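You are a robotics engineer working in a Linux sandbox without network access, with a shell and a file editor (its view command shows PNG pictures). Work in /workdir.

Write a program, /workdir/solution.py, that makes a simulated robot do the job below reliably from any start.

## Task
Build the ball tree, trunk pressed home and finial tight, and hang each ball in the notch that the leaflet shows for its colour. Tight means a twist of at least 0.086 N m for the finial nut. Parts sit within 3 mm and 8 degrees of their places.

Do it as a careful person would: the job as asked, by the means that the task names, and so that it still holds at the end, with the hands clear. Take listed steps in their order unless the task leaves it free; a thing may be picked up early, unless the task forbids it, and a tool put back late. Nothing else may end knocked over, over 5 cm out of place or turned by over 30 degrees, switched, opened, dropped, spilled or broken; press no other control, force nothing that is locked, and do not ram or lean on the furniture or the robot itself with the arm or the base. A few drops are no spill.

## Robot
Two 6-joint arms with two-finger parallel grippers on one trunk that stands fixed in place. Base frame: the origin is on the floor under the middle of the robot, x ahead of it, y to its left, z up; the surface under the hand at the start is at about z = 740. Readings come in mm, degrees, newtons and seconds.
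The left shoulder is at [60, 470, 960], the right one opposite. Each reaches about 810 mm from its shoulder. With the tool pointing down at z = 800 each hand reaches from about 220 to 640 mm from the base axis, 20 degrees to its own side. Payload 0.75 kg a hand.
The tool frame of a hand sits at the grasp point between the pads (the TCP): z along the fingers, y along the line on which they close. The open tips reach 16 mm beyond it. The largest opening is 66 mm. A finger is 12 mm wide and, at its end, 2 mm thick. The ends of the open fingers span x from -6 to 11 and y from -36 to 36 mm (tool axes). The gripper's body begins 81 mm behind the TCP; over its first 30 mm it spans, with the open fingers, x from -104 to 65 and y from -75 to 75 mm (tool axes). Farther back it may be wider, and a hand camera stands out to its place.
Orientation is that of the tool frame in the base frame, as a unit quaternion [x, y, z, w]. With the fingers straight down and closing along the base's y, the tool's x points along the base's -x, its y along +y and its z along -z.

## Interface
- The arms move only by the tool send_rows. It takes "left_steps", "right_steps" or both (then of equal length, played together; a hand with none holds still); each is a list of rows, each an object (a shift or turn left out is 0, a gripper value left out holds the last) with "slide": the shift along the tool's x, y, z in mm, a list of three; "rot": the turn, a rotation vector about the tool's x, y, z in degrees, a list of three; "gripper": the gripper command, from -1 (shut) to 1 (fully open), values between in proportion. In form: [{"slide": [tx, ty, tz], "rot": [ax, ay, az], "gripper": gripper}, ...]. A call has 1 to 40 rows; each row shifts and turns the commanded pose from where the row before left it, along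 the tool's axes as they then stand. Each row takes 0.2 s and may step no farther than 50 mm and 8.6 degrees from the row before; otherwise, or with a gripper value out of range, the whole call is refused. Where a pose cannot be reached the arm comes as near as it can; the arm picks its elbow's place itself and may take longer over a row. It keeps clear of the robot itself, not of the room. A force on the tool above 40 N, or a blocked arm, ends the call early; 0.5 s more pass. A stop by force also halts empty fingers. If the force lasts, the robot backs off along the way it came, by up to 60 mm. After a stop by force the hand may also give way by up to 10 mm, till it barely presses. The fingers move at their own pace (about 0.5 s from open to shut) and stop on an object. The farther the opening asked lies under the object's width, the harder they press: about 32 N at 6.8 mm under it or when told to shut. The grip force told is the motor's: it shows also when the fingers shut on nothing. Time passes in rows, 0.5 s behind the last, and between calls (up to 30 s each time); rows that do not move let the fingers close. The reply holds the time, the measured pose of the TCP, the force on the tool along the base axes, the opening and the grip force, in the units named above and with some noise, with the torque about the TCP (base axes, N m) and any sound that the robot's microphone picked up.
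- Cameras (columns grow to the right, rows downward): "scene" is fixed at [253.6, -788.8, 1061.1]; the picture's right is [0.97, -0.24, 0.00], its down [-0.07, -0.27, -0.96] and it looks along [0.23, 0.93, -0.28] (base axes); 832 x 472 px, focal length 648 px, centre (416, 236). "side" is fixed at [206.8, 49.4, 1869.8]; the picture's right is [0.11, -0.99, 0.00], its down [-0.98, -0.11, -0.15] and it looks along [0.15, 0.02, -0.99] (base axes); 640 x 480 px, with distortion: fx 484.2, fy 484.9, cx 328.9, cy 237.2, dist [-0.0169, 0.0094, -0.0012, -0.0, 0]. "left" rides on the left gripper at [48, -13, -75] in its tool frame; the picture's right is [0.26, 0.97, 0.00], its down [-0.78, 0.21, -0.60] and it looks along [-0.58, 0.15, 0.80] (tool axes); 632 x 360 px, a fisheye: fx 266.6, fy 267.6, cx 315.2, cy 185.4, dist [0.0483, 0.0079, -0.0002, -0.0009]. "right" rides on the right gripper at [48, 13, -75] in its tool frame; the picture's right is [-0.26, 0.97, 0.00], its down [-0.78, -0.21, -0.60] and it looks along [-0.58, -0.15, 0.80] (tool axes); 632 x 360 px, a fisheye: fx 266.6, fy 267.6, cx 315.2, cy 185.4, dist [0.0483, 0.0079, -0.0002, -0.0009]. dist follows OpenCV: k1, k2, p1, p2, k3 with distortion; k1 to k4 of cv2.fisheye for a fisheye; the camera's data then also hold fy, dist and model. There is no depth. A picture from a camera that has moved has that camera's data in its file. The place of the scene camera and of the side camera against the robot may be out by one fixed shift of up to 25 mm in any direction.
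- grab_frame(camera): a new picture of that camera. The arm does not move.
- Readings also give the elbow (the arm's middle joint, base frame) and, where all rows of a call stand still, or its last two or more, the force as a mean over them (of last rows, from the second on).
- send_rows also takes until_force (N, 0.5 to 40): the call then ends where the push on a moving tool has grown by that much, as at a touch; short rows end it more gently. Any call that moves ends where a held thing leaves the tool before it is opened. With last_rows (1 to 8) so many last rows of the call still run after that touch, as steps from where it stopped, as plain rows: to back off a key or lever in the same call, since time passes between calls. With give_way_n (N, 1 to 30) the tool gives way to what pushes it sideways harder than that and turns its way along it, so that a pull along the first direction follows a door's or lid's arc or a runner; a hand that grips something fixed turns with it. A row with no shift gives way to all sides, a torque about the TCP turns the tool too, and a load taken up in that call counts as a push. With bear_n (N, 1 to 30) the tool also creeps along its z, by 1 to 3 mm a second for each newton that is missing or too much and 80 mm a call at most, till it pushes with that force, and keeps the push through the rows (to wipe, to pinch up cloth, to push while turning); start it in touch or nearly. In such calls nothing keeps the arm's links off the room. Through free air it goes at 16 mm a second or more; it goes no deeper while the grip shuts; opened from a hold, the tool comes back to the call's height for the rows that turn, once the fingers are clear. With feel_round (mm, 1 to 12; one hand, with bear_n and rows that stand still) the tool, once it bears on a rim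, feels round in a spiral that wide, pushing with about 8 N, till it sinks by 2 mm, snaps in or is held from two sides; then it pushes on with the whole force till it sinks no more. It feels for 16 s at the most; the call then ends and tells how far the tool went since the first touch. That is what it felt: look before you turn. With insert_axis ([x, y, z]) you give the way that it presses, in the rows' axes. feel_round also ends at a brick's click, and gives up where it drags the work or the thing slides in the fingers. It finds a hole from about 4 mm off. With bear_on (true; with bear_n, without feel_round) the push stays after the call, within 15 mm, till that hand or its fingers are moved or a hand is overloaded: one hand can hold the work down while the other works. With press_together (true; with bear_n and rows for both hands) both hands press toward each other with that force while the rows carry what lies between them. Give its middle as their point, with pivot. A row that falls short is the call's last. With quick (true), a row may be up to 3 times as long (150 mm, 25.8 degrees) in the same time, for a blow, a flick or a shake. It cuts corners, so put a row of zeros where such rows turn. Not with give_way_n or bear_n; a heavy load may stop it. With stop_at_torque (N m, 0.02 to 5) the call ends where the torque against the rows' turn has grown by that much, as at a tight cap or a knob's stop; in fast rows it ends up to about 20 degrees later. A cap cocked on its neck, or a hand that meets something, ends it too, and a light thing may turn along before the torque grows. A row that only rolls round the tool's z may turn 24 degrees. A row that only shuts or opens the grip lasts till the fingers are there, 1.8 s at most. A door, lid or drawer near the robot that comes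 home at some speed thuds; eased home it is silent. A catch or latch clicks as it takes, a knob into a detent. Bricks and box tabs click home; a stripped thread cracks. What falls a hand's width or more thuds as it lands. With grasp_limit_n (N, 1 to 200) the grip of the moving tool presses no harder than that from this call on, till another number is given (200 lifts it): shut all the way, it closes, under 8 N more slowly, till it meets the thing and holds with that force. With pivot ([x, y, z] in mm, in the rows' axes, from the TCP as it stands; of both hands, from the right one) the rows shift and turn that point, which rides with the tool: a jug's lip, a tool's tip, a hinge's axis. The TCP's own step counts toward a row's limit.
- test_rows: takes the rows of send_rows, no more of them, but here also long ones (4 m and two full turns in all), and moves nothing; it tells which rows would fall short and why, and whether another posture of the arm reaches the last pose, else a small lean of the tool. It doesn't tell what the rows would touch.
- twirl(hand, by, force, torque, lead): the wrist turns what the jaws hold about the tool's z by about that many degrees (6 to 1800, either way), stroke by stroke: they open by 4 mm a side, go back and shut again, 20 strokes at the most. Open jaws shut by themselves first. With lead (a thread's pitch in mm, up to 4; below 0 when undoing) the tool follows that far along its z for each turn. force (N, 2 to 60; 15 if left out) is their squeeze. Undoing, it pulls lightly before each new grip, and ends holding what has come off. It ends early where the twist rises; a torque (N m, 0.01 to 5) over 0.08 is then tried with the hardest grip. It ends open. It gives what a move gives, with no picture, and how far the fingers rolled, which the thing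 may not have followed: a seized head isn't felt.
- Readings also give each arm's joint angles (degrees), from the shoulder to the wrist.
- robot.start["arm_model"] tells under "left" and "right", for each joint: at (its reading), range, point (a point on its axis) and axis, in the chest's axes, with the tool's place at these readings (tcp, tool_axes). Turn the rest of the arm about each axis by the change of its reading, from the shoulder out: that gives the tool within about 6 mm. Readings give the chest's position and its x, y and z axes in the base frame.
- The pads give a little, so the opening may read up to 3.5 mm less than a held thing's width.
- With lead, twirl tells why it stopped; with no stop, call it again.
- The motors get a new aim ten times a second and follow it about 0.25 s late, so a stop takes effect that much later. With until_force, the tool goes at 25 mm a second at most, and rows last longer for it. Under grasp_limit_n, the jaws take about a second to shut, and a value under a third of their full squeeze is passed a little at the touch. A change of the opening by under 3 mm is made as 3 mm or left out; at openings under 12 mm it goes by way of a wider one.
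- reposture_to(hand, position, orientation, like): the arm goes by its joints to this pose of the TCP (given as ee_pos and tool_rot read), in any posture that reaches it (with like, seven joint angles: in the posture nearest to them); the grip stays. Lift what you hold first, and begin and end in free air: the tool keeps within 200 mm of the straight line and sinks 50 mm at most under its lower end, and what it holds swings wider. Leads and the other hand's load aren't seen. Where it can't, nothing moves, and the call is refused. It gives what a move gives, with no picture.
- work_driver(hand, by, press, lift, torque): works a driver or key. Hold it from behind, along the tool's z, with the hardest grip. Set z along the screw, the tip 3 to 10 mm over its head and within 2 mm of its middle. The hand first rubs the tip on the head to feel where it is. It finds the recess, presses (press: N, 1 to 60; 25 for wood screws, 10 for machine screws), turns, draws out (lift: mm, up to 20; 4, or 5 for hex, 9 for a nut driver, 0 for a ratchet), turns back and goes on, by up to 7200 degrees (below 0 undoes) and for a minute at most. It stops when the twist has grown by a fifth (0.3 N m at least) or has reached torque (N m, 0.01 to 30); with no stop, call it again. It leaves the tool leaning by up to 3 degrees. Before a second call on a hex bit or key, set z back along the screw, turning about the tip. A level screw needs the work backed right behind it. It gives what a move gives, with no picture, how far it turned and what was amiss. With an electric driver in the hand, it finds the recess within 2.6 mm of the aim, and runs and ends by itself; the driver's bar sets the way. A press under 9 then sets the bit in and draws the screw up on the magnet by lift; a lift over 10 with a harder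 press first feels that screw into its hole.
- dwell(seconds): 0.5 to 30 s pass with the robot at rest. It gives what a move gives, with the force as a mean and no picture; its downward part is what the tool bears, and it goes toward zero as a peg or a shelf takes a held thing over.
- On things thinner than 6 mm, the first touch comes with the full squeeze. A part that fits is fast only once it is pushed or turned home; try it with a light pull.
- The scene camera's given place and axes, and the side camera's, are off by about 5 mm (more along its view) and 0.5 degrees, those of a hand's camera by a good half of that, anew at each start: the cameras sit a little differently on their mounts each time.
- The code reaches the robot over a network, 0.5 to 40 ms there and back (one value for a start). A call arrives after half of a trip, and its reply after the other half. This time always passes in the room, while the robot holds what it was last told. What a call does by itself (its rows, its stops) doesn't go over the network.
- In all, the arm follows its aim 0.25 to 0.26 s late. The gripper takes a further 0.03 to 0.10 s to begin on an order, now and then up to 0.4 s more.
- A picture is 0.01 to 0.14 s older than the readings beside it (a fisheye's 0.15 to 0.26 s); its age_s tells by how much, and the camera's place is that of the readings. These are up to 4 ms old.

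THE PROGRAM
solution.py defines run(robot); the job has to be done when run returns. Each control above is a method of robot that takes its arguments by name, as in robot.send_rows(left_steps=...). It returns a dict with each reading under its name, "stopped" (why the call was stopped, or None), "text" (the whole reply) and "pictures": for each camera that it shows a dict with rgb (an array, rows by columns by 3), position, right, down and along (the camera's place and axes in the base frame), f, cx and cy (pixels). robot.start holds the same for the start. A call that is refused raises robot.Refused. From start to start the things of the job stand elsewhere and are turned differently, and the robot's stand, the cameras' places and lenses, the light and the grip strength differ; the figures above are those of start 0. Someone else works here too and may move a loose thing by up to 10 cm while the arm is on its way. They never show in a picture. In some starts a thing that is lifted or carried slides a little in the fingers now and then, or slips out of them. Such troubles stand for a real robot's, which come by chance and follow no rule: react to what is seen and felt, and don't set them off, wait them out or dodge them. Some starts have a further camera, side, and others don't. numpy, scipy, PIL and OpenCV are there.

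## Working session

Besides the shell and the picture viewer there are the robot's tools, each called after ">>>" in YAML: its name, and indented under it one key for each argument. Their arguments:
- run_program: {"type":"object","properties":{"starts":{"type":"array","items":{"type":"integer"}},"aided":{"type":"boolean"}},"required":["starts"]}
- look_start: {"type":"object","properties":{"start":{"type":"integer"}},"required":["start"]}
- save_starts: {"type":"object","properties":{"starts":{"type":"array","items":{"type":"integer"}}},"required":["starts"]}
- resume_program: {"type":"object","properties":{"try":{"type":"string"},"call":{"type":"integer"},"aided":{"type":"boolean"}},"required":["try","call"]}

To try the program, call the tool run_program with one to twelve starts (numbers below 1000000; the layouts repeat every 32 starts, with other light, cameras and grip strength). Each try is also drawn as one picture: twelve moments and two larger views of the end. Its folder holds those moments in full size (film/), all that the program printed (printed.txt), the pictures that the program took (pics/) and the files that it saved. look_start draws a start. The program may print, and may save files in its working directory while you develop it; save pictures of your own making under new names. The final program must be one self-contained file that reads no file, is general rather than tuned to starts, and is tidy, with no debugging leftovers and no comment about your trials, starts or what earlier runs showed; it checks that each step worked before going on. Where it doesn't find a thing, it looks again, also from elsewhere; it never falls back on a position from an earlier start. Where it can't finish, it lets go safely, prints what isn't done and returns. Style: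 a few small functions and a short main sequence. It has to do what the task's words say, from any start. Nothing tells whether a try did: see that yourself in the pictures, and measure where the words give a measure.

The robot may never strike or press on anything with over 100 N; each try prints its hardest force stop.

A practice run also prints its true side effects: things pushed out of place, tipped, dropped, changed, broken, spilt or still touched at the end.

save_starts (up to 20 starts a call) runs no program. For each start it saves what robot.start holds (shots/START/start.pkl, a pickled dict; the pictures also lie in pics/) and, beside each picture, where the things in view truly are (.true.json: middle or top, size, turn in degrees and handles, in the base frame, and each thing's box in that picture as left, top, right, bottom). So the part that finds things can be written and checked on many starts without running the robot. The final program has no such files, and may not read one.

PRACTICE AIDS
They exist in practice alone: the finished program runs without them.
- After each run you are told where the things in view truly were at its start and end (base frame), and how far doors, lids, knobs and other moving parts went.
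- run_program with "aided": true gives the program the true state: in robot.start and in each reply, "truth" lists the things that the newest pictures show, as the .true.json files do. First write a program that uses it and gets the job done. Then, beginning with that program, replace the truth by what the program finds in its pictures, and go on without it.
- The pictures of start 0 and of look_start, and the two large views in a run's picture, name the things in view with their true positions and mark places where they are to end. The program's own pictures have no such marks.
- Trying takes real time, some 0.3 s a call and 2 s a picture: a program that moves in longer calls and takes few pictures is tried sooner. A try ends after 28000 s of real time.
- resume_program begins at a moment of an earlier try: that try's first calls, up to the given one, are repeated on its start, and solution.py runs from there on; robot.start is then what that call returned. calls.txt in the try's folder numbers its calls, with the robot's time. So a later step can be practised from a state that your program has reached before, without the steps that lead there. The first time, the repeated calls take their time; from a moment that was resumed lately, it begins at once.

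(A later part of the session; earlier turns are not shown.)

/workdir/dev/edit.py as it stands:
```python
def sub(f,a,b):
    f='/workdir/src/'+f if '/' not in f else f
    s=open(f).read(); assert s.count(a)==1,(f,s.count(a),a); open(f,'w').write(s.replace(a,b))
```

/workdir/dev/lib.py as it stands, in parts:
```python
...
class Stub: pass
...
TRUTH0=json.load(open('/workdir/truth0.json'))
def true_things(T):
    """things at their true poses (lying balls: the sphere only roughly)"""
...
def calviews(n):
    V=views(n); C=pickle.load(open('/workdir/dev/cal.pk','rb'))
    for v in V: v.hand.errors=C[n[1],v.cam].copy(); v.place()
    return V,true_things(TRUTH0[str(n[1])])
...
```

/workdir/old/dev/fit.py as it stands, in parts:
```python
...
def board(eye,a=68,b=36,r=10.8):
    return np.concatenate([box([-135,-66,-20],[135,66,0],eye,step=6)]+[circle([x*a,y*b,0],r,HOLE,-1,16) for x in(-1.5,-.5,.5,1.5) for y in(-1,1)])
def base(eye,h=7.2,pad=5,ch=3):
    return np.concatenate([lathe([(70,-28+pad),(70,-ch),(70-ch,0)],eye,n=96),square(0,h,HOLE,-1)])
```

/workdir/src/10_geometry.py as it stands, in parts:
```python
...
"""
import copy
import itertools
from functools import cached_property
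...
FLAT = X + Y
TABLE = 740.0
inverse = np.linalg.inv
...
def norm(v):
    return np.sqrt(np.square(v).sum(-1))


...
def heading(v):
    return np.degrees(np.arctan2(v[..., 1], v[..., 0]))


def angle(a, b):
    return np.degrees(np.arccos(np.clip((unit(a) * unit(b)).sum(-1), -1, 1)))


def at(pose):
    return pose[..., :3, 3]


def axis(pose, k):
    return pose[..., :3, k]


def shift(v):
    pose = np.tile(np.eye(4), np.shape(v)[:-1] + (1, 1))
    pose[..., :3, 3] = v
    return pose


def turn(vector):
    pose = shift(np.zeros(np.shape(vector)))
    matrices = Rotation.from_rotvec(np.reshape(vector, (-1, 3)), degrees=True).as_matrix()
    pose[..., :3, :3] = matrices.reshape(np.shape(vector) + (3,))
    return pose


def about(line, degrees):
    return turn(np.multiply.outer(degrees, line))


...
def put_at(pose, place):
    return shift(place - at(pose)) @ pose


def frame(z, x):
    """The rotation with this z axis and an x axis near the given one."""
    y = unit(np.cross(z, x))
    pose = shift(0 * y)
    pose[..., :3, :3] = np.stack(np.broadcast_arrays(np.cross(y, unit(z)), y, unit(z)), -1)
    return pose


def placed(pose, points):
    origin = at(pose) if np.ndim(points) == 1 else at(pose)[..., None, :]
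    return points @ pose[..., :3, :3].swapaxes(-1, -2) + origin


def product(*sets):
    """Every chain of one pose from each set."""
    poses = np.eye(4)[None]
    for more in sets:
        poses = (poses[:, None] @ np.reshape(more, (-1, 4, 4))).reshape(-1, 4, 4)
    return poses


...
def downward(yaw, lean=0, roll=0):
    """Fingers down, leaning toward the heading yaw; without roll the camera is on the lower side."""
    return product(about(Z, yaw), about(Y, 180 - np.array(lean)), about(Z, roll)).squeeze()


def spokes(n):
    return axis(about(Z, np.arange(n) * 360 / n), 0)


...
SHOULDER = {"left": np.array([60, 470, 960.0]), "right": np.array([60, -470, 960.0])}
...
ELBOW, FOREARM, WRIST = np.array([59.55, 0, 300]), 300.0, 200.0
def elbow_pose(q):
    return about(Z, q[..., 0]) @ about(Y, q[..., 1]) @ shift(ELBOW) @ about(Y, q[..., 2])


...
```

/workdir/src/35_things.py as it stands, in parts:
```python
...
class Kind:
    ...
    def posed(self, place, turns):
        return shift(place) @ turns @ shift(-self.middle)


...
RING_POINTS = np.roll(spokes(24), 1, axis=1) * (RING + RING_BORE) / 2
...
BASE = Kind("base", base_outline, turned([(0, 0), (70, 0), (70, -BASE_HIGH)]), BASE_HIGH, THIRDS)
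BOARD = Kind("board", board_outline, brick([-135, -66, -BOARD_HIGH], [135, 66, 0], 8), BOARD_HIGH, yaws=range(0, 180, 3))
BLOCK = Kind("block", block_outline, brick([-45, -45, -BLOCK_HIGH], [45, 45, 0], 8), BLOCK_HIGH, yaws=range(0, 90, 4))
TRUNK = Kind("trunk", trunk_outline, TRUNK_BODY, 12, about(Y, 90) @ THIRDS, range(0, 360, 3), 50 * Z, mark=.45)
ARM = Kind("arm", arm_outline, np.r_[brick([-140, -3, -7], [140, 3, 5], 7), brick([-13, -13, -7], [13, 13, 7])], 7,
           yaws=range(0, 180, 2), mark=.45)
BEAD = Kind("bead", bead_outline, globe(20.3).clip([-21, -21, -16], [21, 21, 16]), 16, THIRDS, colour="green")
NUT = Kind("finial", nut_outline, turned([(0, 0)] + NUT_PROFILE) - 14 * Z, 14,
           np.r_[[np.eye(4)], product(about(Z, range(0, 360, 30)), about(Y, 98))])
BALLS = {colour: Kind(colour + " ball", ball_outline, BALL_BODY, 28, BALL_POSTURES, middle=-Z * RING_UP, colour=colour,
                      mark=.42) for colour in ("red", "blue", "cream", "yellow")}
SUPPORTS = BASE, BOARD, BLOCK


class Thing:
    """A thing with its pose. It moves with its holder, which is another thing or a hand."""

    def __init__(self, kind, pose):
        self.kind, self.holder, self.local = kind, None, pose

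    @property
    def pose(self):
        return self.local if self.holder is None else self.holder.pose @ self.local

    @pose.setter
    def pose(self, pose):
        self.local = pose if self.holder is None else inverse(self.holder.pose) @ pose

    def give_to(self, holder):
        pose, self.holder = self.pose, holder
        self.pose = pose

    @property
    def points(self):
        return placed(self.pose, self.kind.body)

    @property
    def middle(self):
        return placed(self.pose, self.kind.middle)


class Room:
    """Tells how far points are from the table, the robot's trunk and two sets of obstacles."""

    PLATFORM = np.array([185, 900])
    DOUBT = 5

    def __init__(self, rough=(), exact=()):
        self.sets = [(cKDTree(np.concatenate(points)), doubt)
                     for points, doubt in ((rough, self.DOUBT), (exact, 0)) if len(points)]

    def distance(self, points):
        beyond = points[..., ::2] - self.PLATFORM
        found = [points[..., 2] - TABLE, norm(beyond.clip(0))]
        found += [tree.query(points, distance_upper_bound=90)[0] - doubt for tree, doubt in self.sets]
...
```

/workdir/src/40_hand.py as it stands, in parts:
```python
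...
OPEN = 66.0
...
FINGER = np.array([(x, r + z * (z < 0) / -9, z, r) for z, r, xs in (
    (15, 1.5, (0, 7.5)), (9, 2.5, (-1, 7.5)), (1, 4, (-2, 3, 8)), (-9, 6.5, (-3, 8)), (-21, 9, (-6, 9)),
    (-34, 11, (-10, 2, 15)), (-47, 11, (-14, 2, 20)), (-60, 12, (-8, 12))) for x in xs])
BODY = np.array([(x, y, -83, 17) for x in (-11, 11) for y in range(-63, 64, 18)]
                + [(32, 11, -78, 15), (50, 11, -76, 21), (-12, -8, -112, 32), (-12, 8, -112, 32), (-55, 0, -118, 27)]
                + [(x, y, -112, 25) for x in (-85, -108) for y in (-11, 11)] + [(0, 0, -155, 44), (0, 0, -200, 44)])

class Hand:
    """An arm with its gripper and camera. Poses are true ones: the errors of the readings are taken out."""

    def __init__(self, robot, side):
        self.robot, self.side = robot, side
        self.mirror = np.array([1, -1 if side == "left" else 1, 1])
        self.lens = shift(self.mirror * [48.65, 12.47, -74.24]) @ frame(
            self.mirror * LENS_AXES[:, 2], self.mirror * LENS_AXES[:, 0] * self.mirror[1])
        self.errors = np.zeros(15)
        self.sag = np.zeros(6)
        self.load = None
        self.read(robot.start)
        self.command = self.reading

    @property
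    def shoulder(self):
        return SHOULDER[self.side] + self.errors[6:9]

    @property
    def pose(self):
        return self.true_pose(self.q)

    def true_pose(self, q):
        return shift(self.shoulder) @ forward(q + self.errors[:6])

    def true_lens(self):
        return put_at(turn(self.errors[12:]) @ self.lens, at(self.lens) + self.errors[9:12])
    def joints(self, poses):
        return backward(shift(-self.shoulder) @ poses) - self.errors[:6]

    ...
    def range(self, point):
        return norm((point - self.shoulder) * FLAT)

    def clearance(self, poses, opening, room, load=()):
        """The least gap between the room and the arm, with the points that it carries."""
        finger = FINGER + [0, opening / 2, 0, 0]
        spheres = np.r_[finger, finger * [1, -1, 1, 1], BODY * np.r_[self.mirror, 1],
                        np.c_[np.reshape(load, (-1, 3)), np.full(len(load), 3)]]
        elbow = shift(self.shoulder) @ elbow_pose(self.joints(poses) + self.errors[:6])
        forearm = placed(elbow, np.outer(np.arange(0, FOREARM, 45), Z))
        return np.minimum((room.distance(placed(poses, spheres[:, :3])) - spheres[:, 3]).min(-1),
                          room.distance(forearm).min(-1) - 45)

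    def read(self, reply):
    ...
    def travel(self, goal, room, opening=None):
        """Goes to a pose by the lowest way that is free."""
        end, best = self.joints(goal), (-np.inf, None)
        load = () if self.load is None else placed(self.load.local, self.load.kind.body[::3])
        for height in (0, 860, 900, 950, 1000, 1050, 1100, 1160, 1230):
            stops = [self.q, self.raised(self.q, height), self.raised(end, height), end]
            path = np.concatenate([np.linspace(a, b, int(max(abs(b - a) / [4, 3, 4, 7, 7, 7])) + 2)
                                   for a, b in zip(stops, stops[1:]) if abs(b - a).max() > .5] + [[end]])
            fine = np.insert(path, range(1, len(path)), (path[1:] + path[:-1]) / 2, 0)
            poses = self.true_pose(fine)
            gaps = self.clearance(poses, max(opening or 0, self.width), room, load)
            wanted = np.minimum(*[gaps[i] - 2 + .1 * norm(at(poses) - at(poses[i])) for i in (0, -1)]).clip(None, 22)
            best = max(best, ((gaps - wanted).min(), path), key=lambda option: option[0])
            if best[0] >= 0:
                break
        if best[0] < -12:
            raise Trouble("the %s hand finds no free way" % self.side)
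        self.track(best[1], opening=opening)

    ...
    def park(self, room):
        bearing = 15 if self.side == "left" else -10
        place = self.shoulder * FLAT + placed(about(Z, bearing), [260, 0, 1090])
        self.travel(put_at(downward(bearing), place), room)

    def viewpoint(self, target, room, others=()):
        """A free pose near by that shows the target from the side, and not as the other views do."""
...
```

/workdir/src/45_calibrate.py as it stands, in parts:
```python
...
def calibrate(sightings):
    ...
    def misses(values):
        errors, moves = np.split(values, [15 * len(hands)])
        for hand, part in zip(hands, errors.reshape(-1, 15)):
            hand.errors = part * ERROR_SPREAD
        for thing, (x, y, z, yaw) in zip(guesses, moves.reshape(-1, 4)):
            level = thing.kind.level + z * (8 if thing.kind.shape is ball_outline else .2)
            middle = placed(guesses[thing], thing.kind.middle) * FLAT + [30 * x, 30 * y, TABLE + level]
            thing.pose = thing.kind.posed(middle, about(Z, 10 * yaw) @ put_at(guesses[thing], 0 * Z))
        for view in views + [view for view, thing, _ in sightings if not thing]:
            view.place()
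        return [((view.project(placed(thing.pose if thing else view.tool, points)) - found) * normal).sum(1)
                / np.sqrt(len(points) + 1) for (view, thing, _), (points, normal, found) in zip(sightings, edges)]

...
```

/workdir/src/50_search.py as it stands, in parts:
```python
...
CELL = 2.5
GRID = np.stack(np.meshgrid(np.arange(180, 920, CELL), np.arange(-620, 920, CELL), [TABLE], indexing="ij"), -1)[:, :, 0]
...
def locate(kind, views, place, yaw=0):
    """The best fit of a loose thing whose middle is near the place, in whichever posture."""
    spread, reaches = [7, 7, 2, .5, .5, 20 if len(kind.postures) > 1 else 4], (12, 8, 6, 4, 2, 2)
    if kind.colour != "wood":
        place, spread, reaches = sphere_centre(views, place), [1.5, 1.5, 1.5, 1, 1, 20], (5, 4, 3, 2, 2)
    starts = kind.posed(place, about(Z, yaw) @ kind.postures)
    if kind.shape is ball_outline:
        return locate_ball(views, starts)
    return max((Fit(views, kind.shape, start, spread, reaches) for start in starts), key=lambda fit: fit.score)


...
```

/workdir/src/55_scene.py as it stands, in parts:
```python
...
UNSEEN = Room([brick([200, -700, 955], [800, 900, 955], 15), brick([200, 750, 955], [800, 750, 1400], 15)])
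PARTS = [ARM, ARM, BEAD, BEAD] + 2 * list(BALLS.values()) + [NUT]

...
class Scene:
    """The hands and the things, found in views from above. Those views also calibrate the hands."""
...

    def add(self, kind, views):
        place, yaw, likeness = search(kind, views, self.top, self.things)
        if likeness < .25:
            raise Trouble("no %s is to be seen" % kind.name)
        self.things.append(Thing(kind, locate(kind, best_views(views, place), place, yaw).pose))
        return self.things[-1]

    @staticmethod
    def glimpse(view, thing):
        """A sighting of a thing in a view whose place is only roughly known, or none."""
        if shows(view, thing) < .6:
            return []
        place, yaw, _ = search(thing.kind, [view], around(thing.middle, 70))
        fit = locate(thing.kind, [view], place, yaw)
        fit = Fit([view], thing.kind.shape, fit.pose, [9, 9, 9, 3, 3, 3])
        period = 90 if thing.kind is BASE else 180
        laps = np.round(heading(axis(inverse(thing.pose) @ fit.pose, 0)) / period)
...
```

```bash
cd /workdir; cat > /tmp/e.py <<'E'
import sys; sys.path.insert(0,'/workdir/dev')
from edit import sub
s=open('src/35_things.py').read(); a=s.index('class Thing:'); 
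s=s[:a]+'''class Thing:
    """A thing with its pose. It moves with its holder, which is another thing or a hand."""

    def __init__(self, kind, pose):
        self.kind, self.holder, self.local, self.parts = kind, None, pose, []
        self.seat = None

    @property
    def pose(self):
        return self.local if self.holder is None else self.holder.pose @ self.local

    @pose.setter
    def pose(self, pose):
        self.local = pose if self.holder is None else inverse(self.holder.pose) @ pose

    def give_to(self, holder):
        pose = self.pose
        if self.holder:
            self.holder.parts.remove(self)
        if holder:
            holder.parts.append(self)
        self.holder, self.pose = holder, pose

    @property
    def family(self):
        return [self] + [member for part in self.parts for member in part.family]

    @property
    def points(self):
        return placed(self.pose, self.kind.body)

    @property
    def bulk(self):
        """A few hundred points on the thing and on all that it holds, in its own frame."""
        points = placed(inverse(self.pose), np.concatenate([member.points for member in self.family]))
        return points[::len(points) // 300 + 1]

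    @property
    def middle(self):
        return placed(self.pose, self.kind.middle)

    @property
    def tilt(self):
        return angle(axis(self.pose, 2), Z)


class Room:
    """Tells how far points are from the floor, the robot's trunk and two sets of obstacles."""

    PLATFORM = np.array([185, 900])
    DOUBT = 5

    def __init__(self, rough=(), exact=(), floor=TABLE):
        self.floor = floor
        self.sets = [(cKDTree(np.concatenate(points)), doubt)
                     for points, doubt in ((rough, self.DOUBT), (exact, 0)) if len(points)]

    def distance(self, points, limit=70):
        found = [points[..., 2] - self.floor, norm((points[..., ::2] - self.PLATFORM).clip(0)) - self.DOUBT]
        found += [tree.query(points, distance_upper_bound=limit)[0] - doubt for tree, doubt in self.sets]
        return np.min(found, 0)
'''
open('src/35_things.py','w').write(s)
sub('40_hand.py','''        self.load = None
''','''        self.parts, self.grips, self.parked = [], None, False
''')
sub('40_hand.py','''    def true_pose(self, q):''','''    @property
    def load(self):
        return self.parts[0] if self.parts else None

    def true_pose(self, q):''')
sub('40_hand.py','''    def clearance(self, poses, opening, room, load=()):
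        """The least gap between the room and the arm, with the points that it carries."""
        finger = FINGER + [0, opening / 2, 0, 0]
        spheres = np.r_[finger, finger * [1, -1, 1, 1], BODY * np.r_[self.mirror, 1],
                        np.c_[np.reshape(load, (-1, 3)), np.full(len(load), 3)]]
        elbow = shift(self.shoulder) @ elbow_pose(self.joints(poses) + self.errors[:6])
        forearm = placed(elbow, np.outer(np.arange(0, FOREARM, 45), Z))
        return np.minimum((room.distance(placed(poses, spheres[:, :3])) - spheres[:, 3]).min(-1),
                          room.distance(forearm).min(-1) - 45)
''','''    def clearance(self, poses, opening, room, spare=0, limit=25):
        """The least gap between the room and the arm. All but the fingers count as thicker by spare."""
        finger = FINGER + [0, opening / 2, 0, 0]
        elbow = shift(self.shoulder) @ elbow_pose(self.joints(poses) + self.errors[:6])
        parts = ((poses, np.r_[finger, finger * [1, -1, 1, 1]], 0), (poses, BODY * np.r_[self.mirror, 1], spare),
                 (elbow, FOREARM_SPHERES, spare))
        return np.min([(room.distance(placed(pose, spheres[:, :3]), spheres[:, 3].max() + more + limit + room.DOUBT)
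                        - spheres[:, 3] - more).min(-1) for pose, spheres, more in parts], 0).clip(None, limit)
''')
sub('40_hand.py','''

class Hand:''','''FOREARM_SPHERES = np.array([(0, 0, z, 45) for z in range(0, 300, 45)])


class Hand:''')
sub('40_hand.py','''        load = () if self.load is None else placed(self.load.local, self.load.kind.body[::3])
''','''        self.parked = False
''')
sub('40_hand.py','''            gaps = self.clearance(poses, max(opening or 0, self.width), room, load)
''','''            gaps = self.clearance(poses, max(opening or 0, self.width), room)
            if self.load:
                gaps = np.minimum(gaps, room.distance(placed(poses @ self.load.local, self.load.bulk), 30).min(-1))
''')
sub('40_hand.py','''        self.travel(put_at(downward(bearing), place), room)
''','''        self.travel(put_at(downward(bearing), place), room)
        self.parked = True
''')
sub('55_scene.py','''    @staticmethod
    def glimpse(''','''    def room(self, without=(), floor=TABLE):
        """The obstacles. Those that are large or on the tree are known exactly."""
        things = [thing for thing in self.things if thing not in without]
        exact = [thing for thing in things if thing.kind in SUPPORTS or thing.holder and thing.kind not in BALL_KINDS]
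        return Room([self.walls] + [thing.points for thing in things if thing not in exact],
                    [thing.points for thing in exact], floor)

    @staticmethod
    def glimpse(''')
sub('35_things.py','SUPPORTS = BASE, BOARD, BLOCK','BALL_KINDS, SUPPORTS = list(BALLS.values()), [BASE, BOARD, BLOCK]')
sub('55_scene.py','2 * list(BALLS.values())','2 * BALL_KINDS')
sub('50_search.py','if kind.shape is ball_outline:','if kind in BALL_KINDS:')
sub('45_calibrate.py','if thing.kind.shape is ball_outline else','if thing.kind in BALL_KINDS else')
E
python3 /tmp/e.py
cat > src/60_plan.py <<'E'


# ---------------------------------------------------------------- planning a move

APPROACH, LIFT = 45, 32
ALL_ROUND = np.arange(0, 360, 7.5)


class Grips:
    """Tool poses, in a thing's frame, that pinch it at a point along one of some lines, so deep in the fingers."""

    def __init__(self, point, lines, depth, width, opening, force=200, cost=0, swings=ALL_ROUND, off_centre=2):
        across = frame(np.array(lines, float), -Z + 1e-3 * X) @ about(X, 90) @ about(Y, 90)
        self.poses = product(shift(point), across, about(Y, swings), shift([-off_centre, 0, -depth]))
        self.width, self.opening, self.force, self.cost = width, opening, force, cost


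def ring_lines(rolls):
    return np.concatenate([axis(about(X, rolls), 1) * side for side in (-1, 1)])


SHANK_GRIPS = Grips(Z * 130, spokes(4), 6, 10, 36)
HUB_GRIPS = Grips(Z * 2, [Y, -Y], 11.5, 26, 44)
BEAD_GRIPS = Grips(0 * Z, spokes(24), 6, 40, 58)
NUT_GRIPS = Grips(0 * Z, spokes(24), 8, 26, 44)
NUT_TOP_GRIPS = Grips(0 * Z, spokes(24), 8, 26, 44, swings=0, off_centre=0)
RING_GRIPS = Grips(0 * Z, ring_lines([-30, -15, 0, 15, 30]), 6, 29.5, 46, 16)
SPHERE_GRIPS = Grips(-Z * RING_UP, spokes(24), 7, 42, 58, 20, cost=10)
HANDLES = {TRUNK: [SHANK_GRIPS], ARM: [HUB_GRIPS], BEAD: [BEAD_GRIPS], NUT: [NUT_GRIPS],
           **{kind: [RING_GRIPS, SPHERE_GRIPS] for kind in BALL_KINDS}}


class Places:
    """Poses at which a thing may be let go: any of the sites, in the holder's frame, with any of the turns.

    The entry lists offsets from the site, in its frame, through which the lead point of the thing comes in.
    """

    def __init__(self, holder, sites, turns, entry, handles, costs=0, lead=0 * Z, guided=False):
        self.holder, self.sites, self.turns, self.entry = holder, product(sites), product(turns), np.array(entry, float)
        self.handles, self.lead, self.guided = handles, lead, guided
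        self.costs = np.broadcast_to(costs, (len(self.sites), len(self.turns)))

    def site(self, index):
        return (self.holder.pose if self.holder else np.eye(4)) @ self.sites[index]

    def way_in(self, index, tool):
        """The poses along the entry for a tool pose that is given in the site's frame."""
        return self.site(index)[..., None, :, :] @ shift(self.entry) @ tool[..., None, :, :]


Plan = collections.namedtuple("Plan", "cost hand grips grip places site path")


def effort(hand, poses):
    """How awkward the poses are for a hand; infinite where it cannot reach."""
    lean, slack = angle(axis(poses, 2), -Z), hand.slack(poses)
    cost = .4 * lean + np.maximum(lean - 38, 0) + 2 * np.maximum(12 - slack, 0)
    return np.where((slack > 1) & (lean < 62), cost, np.inf)


def free_along(hand, paths, opening, room):
    """The least gap along each path of poses; negative where a path is blocked or out of reach."""
    gaps = np.where(hand.slack(paths).min(1) > 0, 6.0, -1)
    for k in range(paths.shape[1]):
        alive = gaps > 0
        gaps[alive] = np.minimum(gaps[alive], hand.clearance(paths[alive, k], opening, room, 3, 6) - 1)
    return gaps


def way_out(thing):
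    """The shifts that take a thing out of where it is."""
    if not thing.seat:
        return np.array([Z * LIFT])
    places, index = thing.seat
    return placed(places.site(index), places.entry[-2::-1]) - at(thing.pose)


def grip_costs(hand, pose, grips, room, exits=np.zeros((0, 3))):
    """The cost of each grip on a thing at this pose; infinite where the hand cannot come in and leave."""
    tools = pose @ grips.poses
    costs = effort(hand, tools) + grips.cost
    alive = np.isfinite(costs)
    backs = tools[alive, None] @ shift(np.outer([0, 15, 30, APPROACH], -Z))
    gaps = free_along(hand, backs, grips.opening, room)
    costs[alive] += np.where((gaps > 0) & (hand.slack(shift(exits) @ tools[alive, None]) > 0).all(1), 6 - gaps, np.inf)
    return costs


def best_put(scene, thing, hand, grips, holds, hold_costs, places):
    """The cheapest plan that takes a thing to one of the places with one of the given holds, or None."""
    tools = places.turns @ holds[:, None]
    g, m = np.nonzero(tools[..., 2, 2] < -.45)
    n, k = np.nonzero(np.isfinite(places.costs[:, m]))
    g, m = g[k], m[k]
    ends = places.site(n) @ tools[g, m]
    costs = hold_costs[g] + places.costs[n, m] + effort(hand, ends) + .03 * abs(hand.joints(ends) - hand.q).sum(-1)
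    host = [part for part in places.holder.family if part.kind not in BALL_KINDS] if places.holder else []
    room, load_room = scene.room(thing.family), scene.room(thing.family + host, floor=0)
    order = np.argsort(costs)[:np.isfinite(costs).sum()]
    for i in np.array_split(order, len(order) // 150 + 1):
        paths = places.way_in(n[i], tools[g[i], m[i]])
        backs = paths[:, -1:] @ shift(np.outer([0, 20, APPROACH], -Z))
        gaps = free_along(hand, backs, grips.opening, room)
        alive = gaps > 0
        i, paths, gaps = i[alive], paths[alive], gaps[alive]
        steps = np.concatenate([paths[:, 1:], paths[:, 1:] / 2 + paths[:, :-1] / 2, paths[:, :1]], 1)
        gaps = np.minimum(gaps, free_along(hand, steps, grips.width, room))
        loads = placed(paths @ inverse(holds[g[i]])[:, None], thing.bulk)
        gaps = np.minimum(gaps, load_room.distance(loads, 12).min((1, 2), initial=6) - 1)
        if (gaps > 0).any():
            totals = np.where(gaps > 0, costs[i] + 6 - gaps, np.inf)
            j = totals.argmin()
            return Plan(totals[j], hand, grips, holds[g[i[j]]], places, n[i[j]], paths[j])


def plan_move(scene, thing, places):
    """The cheapest plan that takes a thing to the places, with its present grip if it is held; or None."""
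    plans = []
    for hand, grips in itertools.product(scene.hands, places.handles):
        if thing.holder is hand and hand.grips is grips:
            plans.append(best_put(scene, thing, hand, grips, inverse(thing.local)[None], np.zeros(1), places))
        elif thing.holder not in scene.hands:
            room = scene.room(thing.family, own=thing)
            costs = grip_costs(hand, thing.pose, grips, room, way_out(thing))
            keep = np.argsort(costs)[:min(np.isfinite(costs).sum(), 400_000 // np.isfinite(places.costs).sum() + 40)]
            plans.append(best_put(scene, thing, hand, grips, grips.poses[keep], costs[keep], places))
    return min(filter(None, plans), key=lambda plan: plan.cost, default=None)


# ---------------------------------------------------------------- the places

NOTCH_DEPTH, BAR_TIP = 1, 140


def socket(holder):
    return Places(holder, np.eye(4), about(Z, range(0, 360, 90)), np.outer([60, TENON + 4, 3], Z), [SHANK_GRIPS],
                  lead=-Z * TENON, guided=True)


def on_trunk(base, height, half, turns, grips):
    """The place for a part that is threaded on the trunk. It is let go as low as the stud allows."""
    top = STUD_TOP + half - height
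    entry = np.outer([top + 25, top + 3, max(STUD_TOP - 78 - height, 1)], Z)
    return Places(base, shift(Z * height), turns, entry, [grips], lead=-Z * half, guided=True)


def notches(arm, radius, sides):
    """The places of a ball that hangs at this radius from the trunk. It may be threaded on a little askew."""
    yaws, pitches, rolls = np.array(list(itertools.product((-12, 0, 12), range(-21, 22, 7), range(-30, 31, 15)))).T
    turns = product(about(Z, yaws) @ about(Y, pitches) @ about(X, rolls), about(Z, [0, 180]))
    sites = product(about(Z, sides), shift([radius, 0, NOTCH_DEPTH - RING_BORE]))
    entry = [[BAR_TIP + 22 - radius, 0, 11.5], [0, 0, 11.5], [0, 0, 2.5]]
    return Places(arm, sites, turns, entry, [RING_GRIPS], np.repeat(abs(yaws) + .7 * abs(pitches) + .7 * abs(rolls), 2))


def free_spots(scene, thing, radius, step=30):
    """Points on the table with a free circle of this radius round them."""
    inland = cv2.distanceTransform(np.pad(scene.top.astype(np.uint8), 1), cv2.DIST_L2, 3)[1:-1, 1:-1] * CELL
    every = slice(None, None, int(step / CELL))
    spots = GRID[every, every][inland[every, every] > radius + 20]
    others = np.concatenate([other.points for other in scene.things if other not in thing.family])
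    return spots[cKDTree(others * FLAT).query(spots * FLAT)[0] > radius]


def remoteness(hand, points):
    reach = hand.range(points)
    return .1 * abs(reach - 400) + .4 * np.maximum(reach - 540, 0)


def tilts(angles):
    turns = [about(Z, np.arange(0, 360, 15)) if not tilt else
             product(about(Z, np.arange(0, 360, 15)), turn(spokes(8) * tilt)) for tilt in angles]
    return np.concatenate(turns)


def on_table(scene, thing, spots, level, turns, costs):
    turns = turns @ shift(-thing.kind.middle)
    costs = costs + np.where(norm((spots - thing.middle) * FLAT) < 40, np.inf, 0)[:, None]
    return Places(None, shift(spots + Z * level), turns, np.outer([35, 6, .5], Z), HANDLES[thing.kind], costs,
                  thing.kind.middle)


def in_holes(scene, ball, holder, holes, bore, angles):
    """The places of a ball that stands in one of the holes of the board or the block."""
    sites, turns = shift(holes + Z * np.sqrt(BALL ** 2 - bore ** 2)), tilts(angles)
    where = placed(holder.pose, holes)
    taken = np.min([norm((where - other.middle) * FLAT) for other in scene.things if other is not holder], 0) < 35
    costs = np.where(taken, np.inf, remoteness(scene.hands[0], where))[:, None] + angle(axis(turns, 2), Z)
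    return Places(holder, sites, turns @ shift(-ball.kind.middle), np.outer([40, 14, 1], Z), HANDLES[ball.kind], costs,
                  ball.kind.middle)


def upright_stopovers(scene, thing):
    """Places where the thing stands upright and the left hand can take it well."""
    ball, left = thing.kind in BALL_KINDS, scene.hands[0]
    spots = free_spots(scene, thing, 45 if thing.kind is not ARM else 25)
    spots = spots[(left.range(spots) < 640) & (norm((spots - scene.base.middle) * FLAT) > (230 if ball else 0))]
    turns = tilts([0, 8, 16] if thing.kind is NUT else [0])
    costs = remoteness(left, spots)[:, None] + angle(axis(turns, 2), Z) + 25 * ball
    found = [on_table(scene, thing, spots, TAIL if ball else thing.kind.level, turns, costs)]
    if ball:
        found += [in_holes(scene, thing, scene.board, BOARD_HOLES, 10.8, [0, 7, 14]),
                  in_holes(scene, thing, scene.block, np.zeros((1, 3)), 7.2, [0, 5])]
    return found


def lying_stopover(scene, thing):
    """Places where the thing lies as it does now, but so that a hand can come from the end that is to be on top."""
    spots = free_spots(scene, thing, 62, 45)
    turns = about(Z, np.arange(0, 360, 15)) @ put_at(thing.pose, 0 * Z)
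    tools = shift(spots + Z * 20)[:, None] @ downward(heading(-axis(turns, 2)), 50)
    costs = np.full(tools.shape[:2], 200.0)
    for hand, extra in zip(scene.hands, (0, 15)):
        alive = hand.slack(tools) > 10
        clear = hand.clearance(tools[alive], OPEN, scene.room([thing], floor=0), limit=12) > 10
        costs[alive] = np.minimum(costs[alive], np.where(clear, extra + remoteness(hand, at(tools[alive])), 200))
    return on_table(scene, thing, spots, thing.middle[2] - TABLE, turns, costs)


def best_plan(scene, thing, choices):
    """The cheapest plan for the first group of places that allows one."""
    for group in choices:
        plans = [plan for plan in (plan_move(scene, thing, places) for places in group()) if plan]
        if plans:
            return min(plans, key=lambda plan: plan.cost)
E
cat > /tmp/e.py <<'E'
import sys; sys.path.insert(0,'/workdir/dev')
from edit import sub
sub('10_geometry.py','import copy\n','import collections\nimport copy\n')
sub('55_scene.py','''    def room(self, without=(), floor=TABLE):
        """The obstacles. Those that are large or on the tree are known exactly."""
        things = [thing for thing in self.things if thing not in without]
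        exact = [thing for thing in things if thing.kind in SUPPORTS or thing.holder and thing.kind not in BALL_KINDS]
''','''    def room(self, without=(), floor=TABLE, aim=None):
        """The obstacles. Those that are large, on the tree or aimed at are known exactly."""
        things = [thing for thing in self.things if thing not in without]
        exact = [thing for thing in things
                 if thing is aim or thing.kind in SUPPORTS or thing.holder and thing.kind not in BALL_KINDS]
''')
sub('60_plan.py','scene.room(thing.family, own=thing)','scene.room(aim=thing)')
E
python3 /tmp/e.py
cat > dev/dry.py <<'E'
import sys; sys.path.insert(0,'/workdir/dev')
from lib import *
START=pickle.load(open('/workdir/shots/0/start.pkl','rb'))
def fake(s,seed=0):
    rng=np.random.default_rng(s+100*seed); rb=Stub(); rb.start=START; sc=Scene.__new__(Scene); sc.hands=[Hand(rb,h) for h in SHOULDER]; sc.things=T=true_things(TRUTH0[str(s)]); sc.lost=set()
    sc.base,sc.board,sc.block,sc.trunk=[[t for t in T if t.kind is k][0] for k in (BASE,BOARD,BLOCK,TRUNK)]; sc.trunk.give_to(sc.block)
    b=sc.board.middle; x0=min(b[0]-165,min(t.middle[0] for t in T)-18); lx=max(b[0]+200,max(t.middle[0] for t in T if t.middle[1]<b[1]+170)+50)
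    top=(GRID[...,0]>x0)&(GRID[...,0]<x0+700)&(GRID[...,1]>b[1]-380)&(GRID[...,1]<b[1]+860)&~((GRID[...,0]>lx)&(GRID[...,1]<b[1]+170))
    top=top.astype(np.uint8); border=cv2.morphologyEx(top,cv2.MORPH_GRADIENT,np.ones((3,3)))*(GRID[...,0]>x0+10)*(GRID[...,1]>b[1]-370)
    feet=GRID[::3,::3][border[::3,::3]>0]; sc.walls=np.concatenate([feet+(Z+.4*X)*h for h in range(0,420,10)]); sc.top=top>0
    for t in T:
        if t.kind in BALL_KINDS and t.tilt>45:
            c=t.middle*FLAT+Z*761; R0=put_at(t.pose,0*Z); O=Room([u.points for u in T if u is not t],floor=0); best=-99
            for i in range(40):
                p=t.kind.posed(c,about(Z,rng.uniform(0,360))@R0); g=O.distance(placed(p,RING_POINTS)).min()
                if g>best: best=g; t.pose=p
                if g>-3: break
    return sc
def lean(p): return angle(axis(p,2),-Z)
def apply(sc,t,p):
    pick=t.pose@p.grip; t.give_to(None); pl=p.places; t.pose=shift(-placed(put_at(pl.site(p.site),0*Z),pl.entry[-1]))@p.path[-1]@inverse(p.grip)
    return '%s%d>%d'%(p.hand.side[0],lean(pick),lean(p.path[-1]))
E
cat > /tmp/a.py <<'E'
import sys; sys.path.insert(0,'/workdir/dev')
from dry import *
print([ (g.poses[0][:3,:3].round(2).tolist(),at(g.poses[0])) for g in (NUT_TOP_GRIPS,)])
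sc=fake(13); L=sc.hands[0]; keep=[sc.base,sc.trunk]+[t for t in sc.things if t.kind in(ARM,BEAD,NUT)]; balls=[t for t in sc.things if t.kind in BALL_KINDS]; sc.things=keep+balls[:1]; ball=balls[0]
arms=[t for t in keep if t.kind is ARM]; beads=[t for t in keep if t.kind is BEAD]; nut=[t for t in keep if t.kind is NUT][0]
for t,z,y in ((sc.trunk,0,0),(arms[0],103,0),(beads[0],126,0),(arms[1],149,90),(beads[1],172,0),(nut,202,0)): t.give_to(sc.base); t.local=shift(Z*z)@about(Z,y)
G={l:(about(Y,l)@downward(0,0,[0,180])@shift([-2,0,-6])) for l in (0,15,30,45)}
for bearing in (-10,-30):
  for r in (320,360,400,440):
    for yaw in (0,20,45,70):
        sc.base.pose=shift(L.shoulder*FLAT+placed(about(Z,bearing),[r,0,768]))@about(Z,bearing+yaw); out=''
        for arm,rad in ((0,70),(1,70),(0,122),(1,122)):
            for side in (0,180):
                for l,g in G.items():
                    p=best_put(sc,ball,L,RING_GRIPS,g,np.zeros(2),notches(arms[arm],rad,[side])); out+='-' if not p else str(min(int(p.cost/10),9))
                out+=' '
        print(bearing,r,yaw,out)
E
time python3 /tmp/a.py
```

```text
[([[-0.0, 1.0, 0.0], [1.0, 0.0, -0.0], [-0.0, 0.0, -1.0]], array([-0.,  0.,  8.]))]
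-10 320 0 2112 45-- 0112 0112 0123 3347 0112 0112 
-10 320 20 2112 45-- 0112 0112 0112 1235 0112 0112 
-10 320 45 2112 212- 0112 0012 0112 0124 0112 0112 
-10 320 70 2112 2123 0112 1112 0112 0123 0123 0123 
-10 360 0 212- 333- 0112 0112 0124 2127 0112 0112 
-10 360 20 2125 212- 0112 0112 0124 0125 0112 0112 
-10 360 45 2112 2123 0112 0112 0112 0123 0112 0123 
-10 360 70 2112 2112 0112 1125 0112 0112 0112 0123 
-10 400 0 346- 3233 0112 0112 0124 2123 0112 0112 
-10 400 20 335- 2123 0112 0112 0124 0123 0112 0112 
-10 400 45 2124 2123 0112 0125 0124 0123 0112 0123 
-10 400 70 2112 2112 0112 224- 0112 0112 0112 0123 
-10 440 0 5--- 3333 0112 0112 1124 2123 0112 0112 
-10 440 20 ---- 2123 0112 0123 1124 1123 0112 0123 
-10 440 45 3246 2112 0112 013- 0124 0112 0112 0123 
-10 440 70 2112 2112 0112 334- 0123 0112 0112 1123 
-30 320 0 2112 ---- 0112 0112 0123 ---- 0112 0112 
-30 320 20 2112 ---- 0112 0112 0112 ---- 0112 0112 
-30 320 45 2112 ---- 0112 0112 0112 ---- 0112 0112 
-30 320 70 2112 ---- 0113 1112 0112 -347 0123 0123 
-30 360 0 212- 334- 0112 0112 0124 3237 0112 0112 
-30 360 20 2125 -6-- 0112 0112 0124 2235 0112 0112 
-30 360 45 2112 55-- 0112 0113 0113 2124 0112 0123 
-30 360 70 2112 2126 0112 1125 0112 0124 0113 0123 
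-30 400 0 346- 3334 0112 0112 0124 2124 0112 0112 
-30 400 20 345- 212- 0112 0112 0124 0125 0112 0112 
-30 400 45 2124 212- 0112 0125 0124 0124 0112 0123 
-30 400 70 2112 2123 0112 224- 0112 0123 0112 0123 
-30 440 0 5--- 3333 0112 0112 1124 2123 0112 0112 
-30 440 20 ---- 2123 0112 0123 1124 1123 0112 0123 
-30 440 45 3256 2123 0112 123- 0124 0123 0112 0123 
-30 440 70 2123 2123 0112 334- 0123 0123 0112 1123 
real	0m56.069s
user	0m55.262s
sys	0m0.844s
```

```bash
cd /workdir; wc -l src/*.py dev/*.py; cat src/10_geometry.py src/20_camera.py
```

```text
  142 src/10_geometry.py
   62 src/20_camera.py
  148 src/30_outlines.py
   61 src/32_fit.py
  118 src/35_things.py
  196 src/40_hand.py
   40 src/45_calibrate.py
  135 src/50_search.py
   78 src/55_scene.py
  226 src/60_plan.py
   22 dev/dry.py
    3 dev/edit.py
  100 dev/lib.py
   14 dev/mont.py
   24 dev/percep.py
 1369 total
"""Builds the ball tree and hangs its balls.

Lengths are in mm and angles in degrees. A pose is a 4 x 4 matrix; most functions also take arrays of poses.
"""
import collections
import copy
import itertools
from functools import cached_property

import cv2
import numpy as np
from scipy.optimize import least_squares
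from scipy.spatial import cKDTree
from scipy.spatial.transform import Rotation

X, Y, Z = np.eye(3)
FLAT = X + Y
TABLE = 740.0
inverse = np.linalg.inv


class Trouble(Exception):
    """A step did not work."""


# ---------------------------------------------------------------- geometry

def norm(v):
    return np.sqrt(np.square(v).sum(-1))


def unit(v):
    return np.asarray(v, float) / (norm(v)[..., None] + 1e-12)


def heading(v):
    return np.degrees(np.arctan2(v[..., 1], v[..., 0]))


def angle(a, b):
    return np.degrees(np.arccos(np.clip((unit(a) * unit(b)).sum(-1), -1, 1)))


def at(pose):
    return pose[..., :3, 3]


def axis(pose, k):
    return pose[..., :3, k]


def shift(v):
    pose = np.tile(np.eye(4), np.shape(v)[:-1] + (1, 1))
    pose[..., :3, 3] = v
    return pose


def turn(vector):
    pose = shift(np.zeros(np.shape(vector)))
    matrices = Rotation.from_rotvec(np.reshape(vector, (-1, 3)), degrees=True).as_matrix()
    pose[..., :3, :3] = matrices.reshape(np.shape(vector) + (3,))
    return pose


def about(line, degrees):
    return turn(np.multiply.outer(degrees, line))


def turn_vector(pose):
    return Rotation.from_matrix(pose[..., :3, :3]).as_rotvec(degrees=True)


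def put_at(pose, place):
    return shift(place - at(pose)) @ pose


def frame(z, x):
    """The rotation with this z axis and an x axis near the given one."""
    y = unit(np.cross(z, x))
    pose = shift(0 * y)
    pose[..., :3, :3] = np.stack(np.broadcast_arrays(np.cross(y, unit(z)), y, unit(z)), -1)
    return pose


def placed(pose, points):
    origin = at(pose) if np.ndim(points) == 1 else at(pose)[..., None, :]
    return points @ pose[..., :3, :3].swapaxes(-1, -2) + origin


def product(*sets):
    """Every chain of one pose from each set."""
    poses = np.eye(4)[None]
    for more in sets:
        poses = (poses[:, None] @ np.reshape(more, (-1, 4, 4))).reshape(-1, 4, 4)
    return poses


def between(a, b, step=25, swing=6):
    """Poses along the straight way from a (left out) to b."""
    spin = turn_vector(inverse(a) @ b)
    n = int(max(norm(at(b) - at(a)) / step, norm(spin) / swing)) + 1
    t = np.arange(1, n + 1) / n
    return shift(np.outer(t, at(b) - at(a))) @ a @ about(spin, t)


def downward(yaw, lean=0, roll=0):
    """Fingers down, leaning toward the heading yaw; without roll the camera is on the lower side."""
    return product(about(Z, yaw), about(Y, 180 - np.array(lean)), about(Z, roll)).squeeze()


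def spokes(n):
    return axis(about(Z, np.arange(n) * 360 / n), 0)


# ---------------------------------------------------------------- the arms

SHOULDER = {"left": np.array([60, 470, 960.0]), "right": np.array([60, -470, 960.0])}
JOINT_SIGN = {"left": np.array([-1, 1, 1, -1, 1, -1]), "right": np.ones(6)}
JOINT_LOW = np.array([-120, -90, 27, -150, 10, -163])
JOINT_HIGH = np.array([120, 63, 165, 150, 116, 163])
ELBOW, FOREARM, WRIST = np.array([59.55, 0, 300]), 300.0, 200.0


def elbow_pose(q):
    return about(Z, q[..., 0]) @ about(Y, q[..., 1]) @ shift(ELBOW) @ about(Y, q[..., 2])


def forward(q):
    """The pose of the tool, seen from the shoulder."""
    wrist = elbow_pose(q) @ shift(Z * FOREARM)
    return wrist @ about(Z, q[..., 3]) @ about(Y, q[..., 4]) @ about(Z, q[..., 5]) @ shift(Z * WRIST)


def backward(pose):
    """The joint angles for a pose seen from the shoulder. Beyond its reach the arm is stretched."""
    w, upper = at(pose) - axis(pose, 2) * WRIST, norm(ELBOW)
    bend = np.arccos(np.clip((norm(w) ** 2 - upper ** 2 - FOREARM ** 2) / (2 * upper * FOREARM), -1, 1))
    rise = np.arctan2(norm(w * FLAT), w[..., 2]) - np.arctan2(FOREARM * np.sin(bend), upper + FOREARM * np.cos(bend))
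    bend, rise, crank = np.degrees(bend), np.degrees(rise), heading(ELBOW[::-2])
    wrist = about(Y, -rise - bend) @ about(Z, -heading(w)) @ pose
    return np.stack([heading(w), rise - crank, bend + crank, heading(axis(wrist, 2)), angle(axis(wrist, 2), Z),
                     heading(wrist[..., 2, :2] * [-1, 1])], -1)


# ---------------------------------------------------------------- pictures

CHANNELS = np.array([[1 / 3, 1 / 3, 1 / 3], [1, 0, -1], [-.5, 1, -.5]], np.float32)


def sample(image, uv, outside=0):
    flat = uv.reshape(-1, 2).astype(np.float32)
    padded = np.concatenate([flat, np.zeros((256 - len(flat) % 256, 2), np.float32)]).reshape(-1, 256, 2)
    found = cv2.remap(image, padded, None, cv2.INTER_LINEAR, borderMode=cv2.BORDER_CONSTANT, borderValue=outside)
    return found.reshape(padded.size // 2, -1)[:len(flat)].reshape(uv.shape[:-1] + image.shape[2:])


class View:
    """A picture from a hand's fisheye camera, with the joint readings at which it was taken."""

    def __init__(self, picture, hand):
        self.focal = np.array([picture["f"], picture["fy"]])
        self.centre = np.array([picture["cx"], picture["cy"]])
        self.bend = np.r_[np.array(picture["dist"])[::-1], 1]
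        u, _, v = np.linalg.svd(np.array([picture["right"], picture["down"], picture["along"]]).T)
        camera = shift(np.array(picture["position"]) - SHOULDER[hand.side])
        camera[:3, :3] = u @ v
        self.hand, self.q = hand, backward(camera @ inverse(hand.lens))
        self.place()
        self.rgb = cv2.GaussianBlur(picture["rgb"].astype(np.float32), (0, 0), .6)
        self.channels = self.rgb @ CHANNELS.T
        self.tones = np.log(self.rgb + 5) @ CHANNELS[[1, 2, 0]].T

    @cached_property
    def hidden(self):
        """A mask of what is large, dark and grey: the fingers and the robot's trunk."""
        warm, green, light = np.moveaxis(cv2.GaussianBlur(self.tones, (0, 0), 1) - self.hand.table_tones, 2, 0)
        dark = ((light < -.4) & (abs(warm - .33) < .22) & (abs(green) < .1) | (light < -1.7)).astype(np.uint8)
        _, label, stats, _ = cv2.connectedComponentsWithStats(cv2.morphologyEx(dark, cv2.MORPH_OPEN, np.ones((3, 3))))
        return cv2.dilate(((stats[label, 4] > 1500) & (label > 0)).astype(np.float32), np.ones((5, 5)))

    @cached_property
    def colours(self):
        """A mask for each colour. Tones (log warmth, green and light) count from the table's, to undo any cast."""
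        warm, green, light = np.moveaxis(self.tones - self.hand.table_tones, 2, 0)
        masks = {"table": (abs(warm) < .17) & (abs(green) < .045),
                 "wood": (abs(warm - .93) < .24) & (abs(green - .05) < .07) & (light > -.7),
                 "green": (green > .13 + .15 * warm ** 2) & (light < .15),
                 "brass": np.clip((green - .035) / .1, 0, 1) * (warm > .55),
                 "red": (green < -.08) & (warm > .6),
                 "blue": (warm < -.2) | (warm < .4) & (green < -.055),
                 "yellow": (warm > 1.25) & (green > .24),
                 "cream": (abs(warm - .62) < .15) & (abs(green - .06) < .06) & (light > -.15)}
        return {name: mask.astype(np.float32) for name, mask in masks.items()}

    def place(self):
        self.tool = self.hand.true_pose(self.q)
        self.camera = self.tool @ self.hand.true_lens()
        self.eye = at(self.camera)

    def project(self, points):
        local = (points - self.eye) @ self.camera[:3, :3]
        r = norm(local[..., :2]) + 1e-9
        t = np.minimum(np.arctan2(r, local[..., 2]), 1.6)
        return local[..., :2] * (t * np.polyval(self.bend, t * t) / r)[..., None] * self.focal + self.centre
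```

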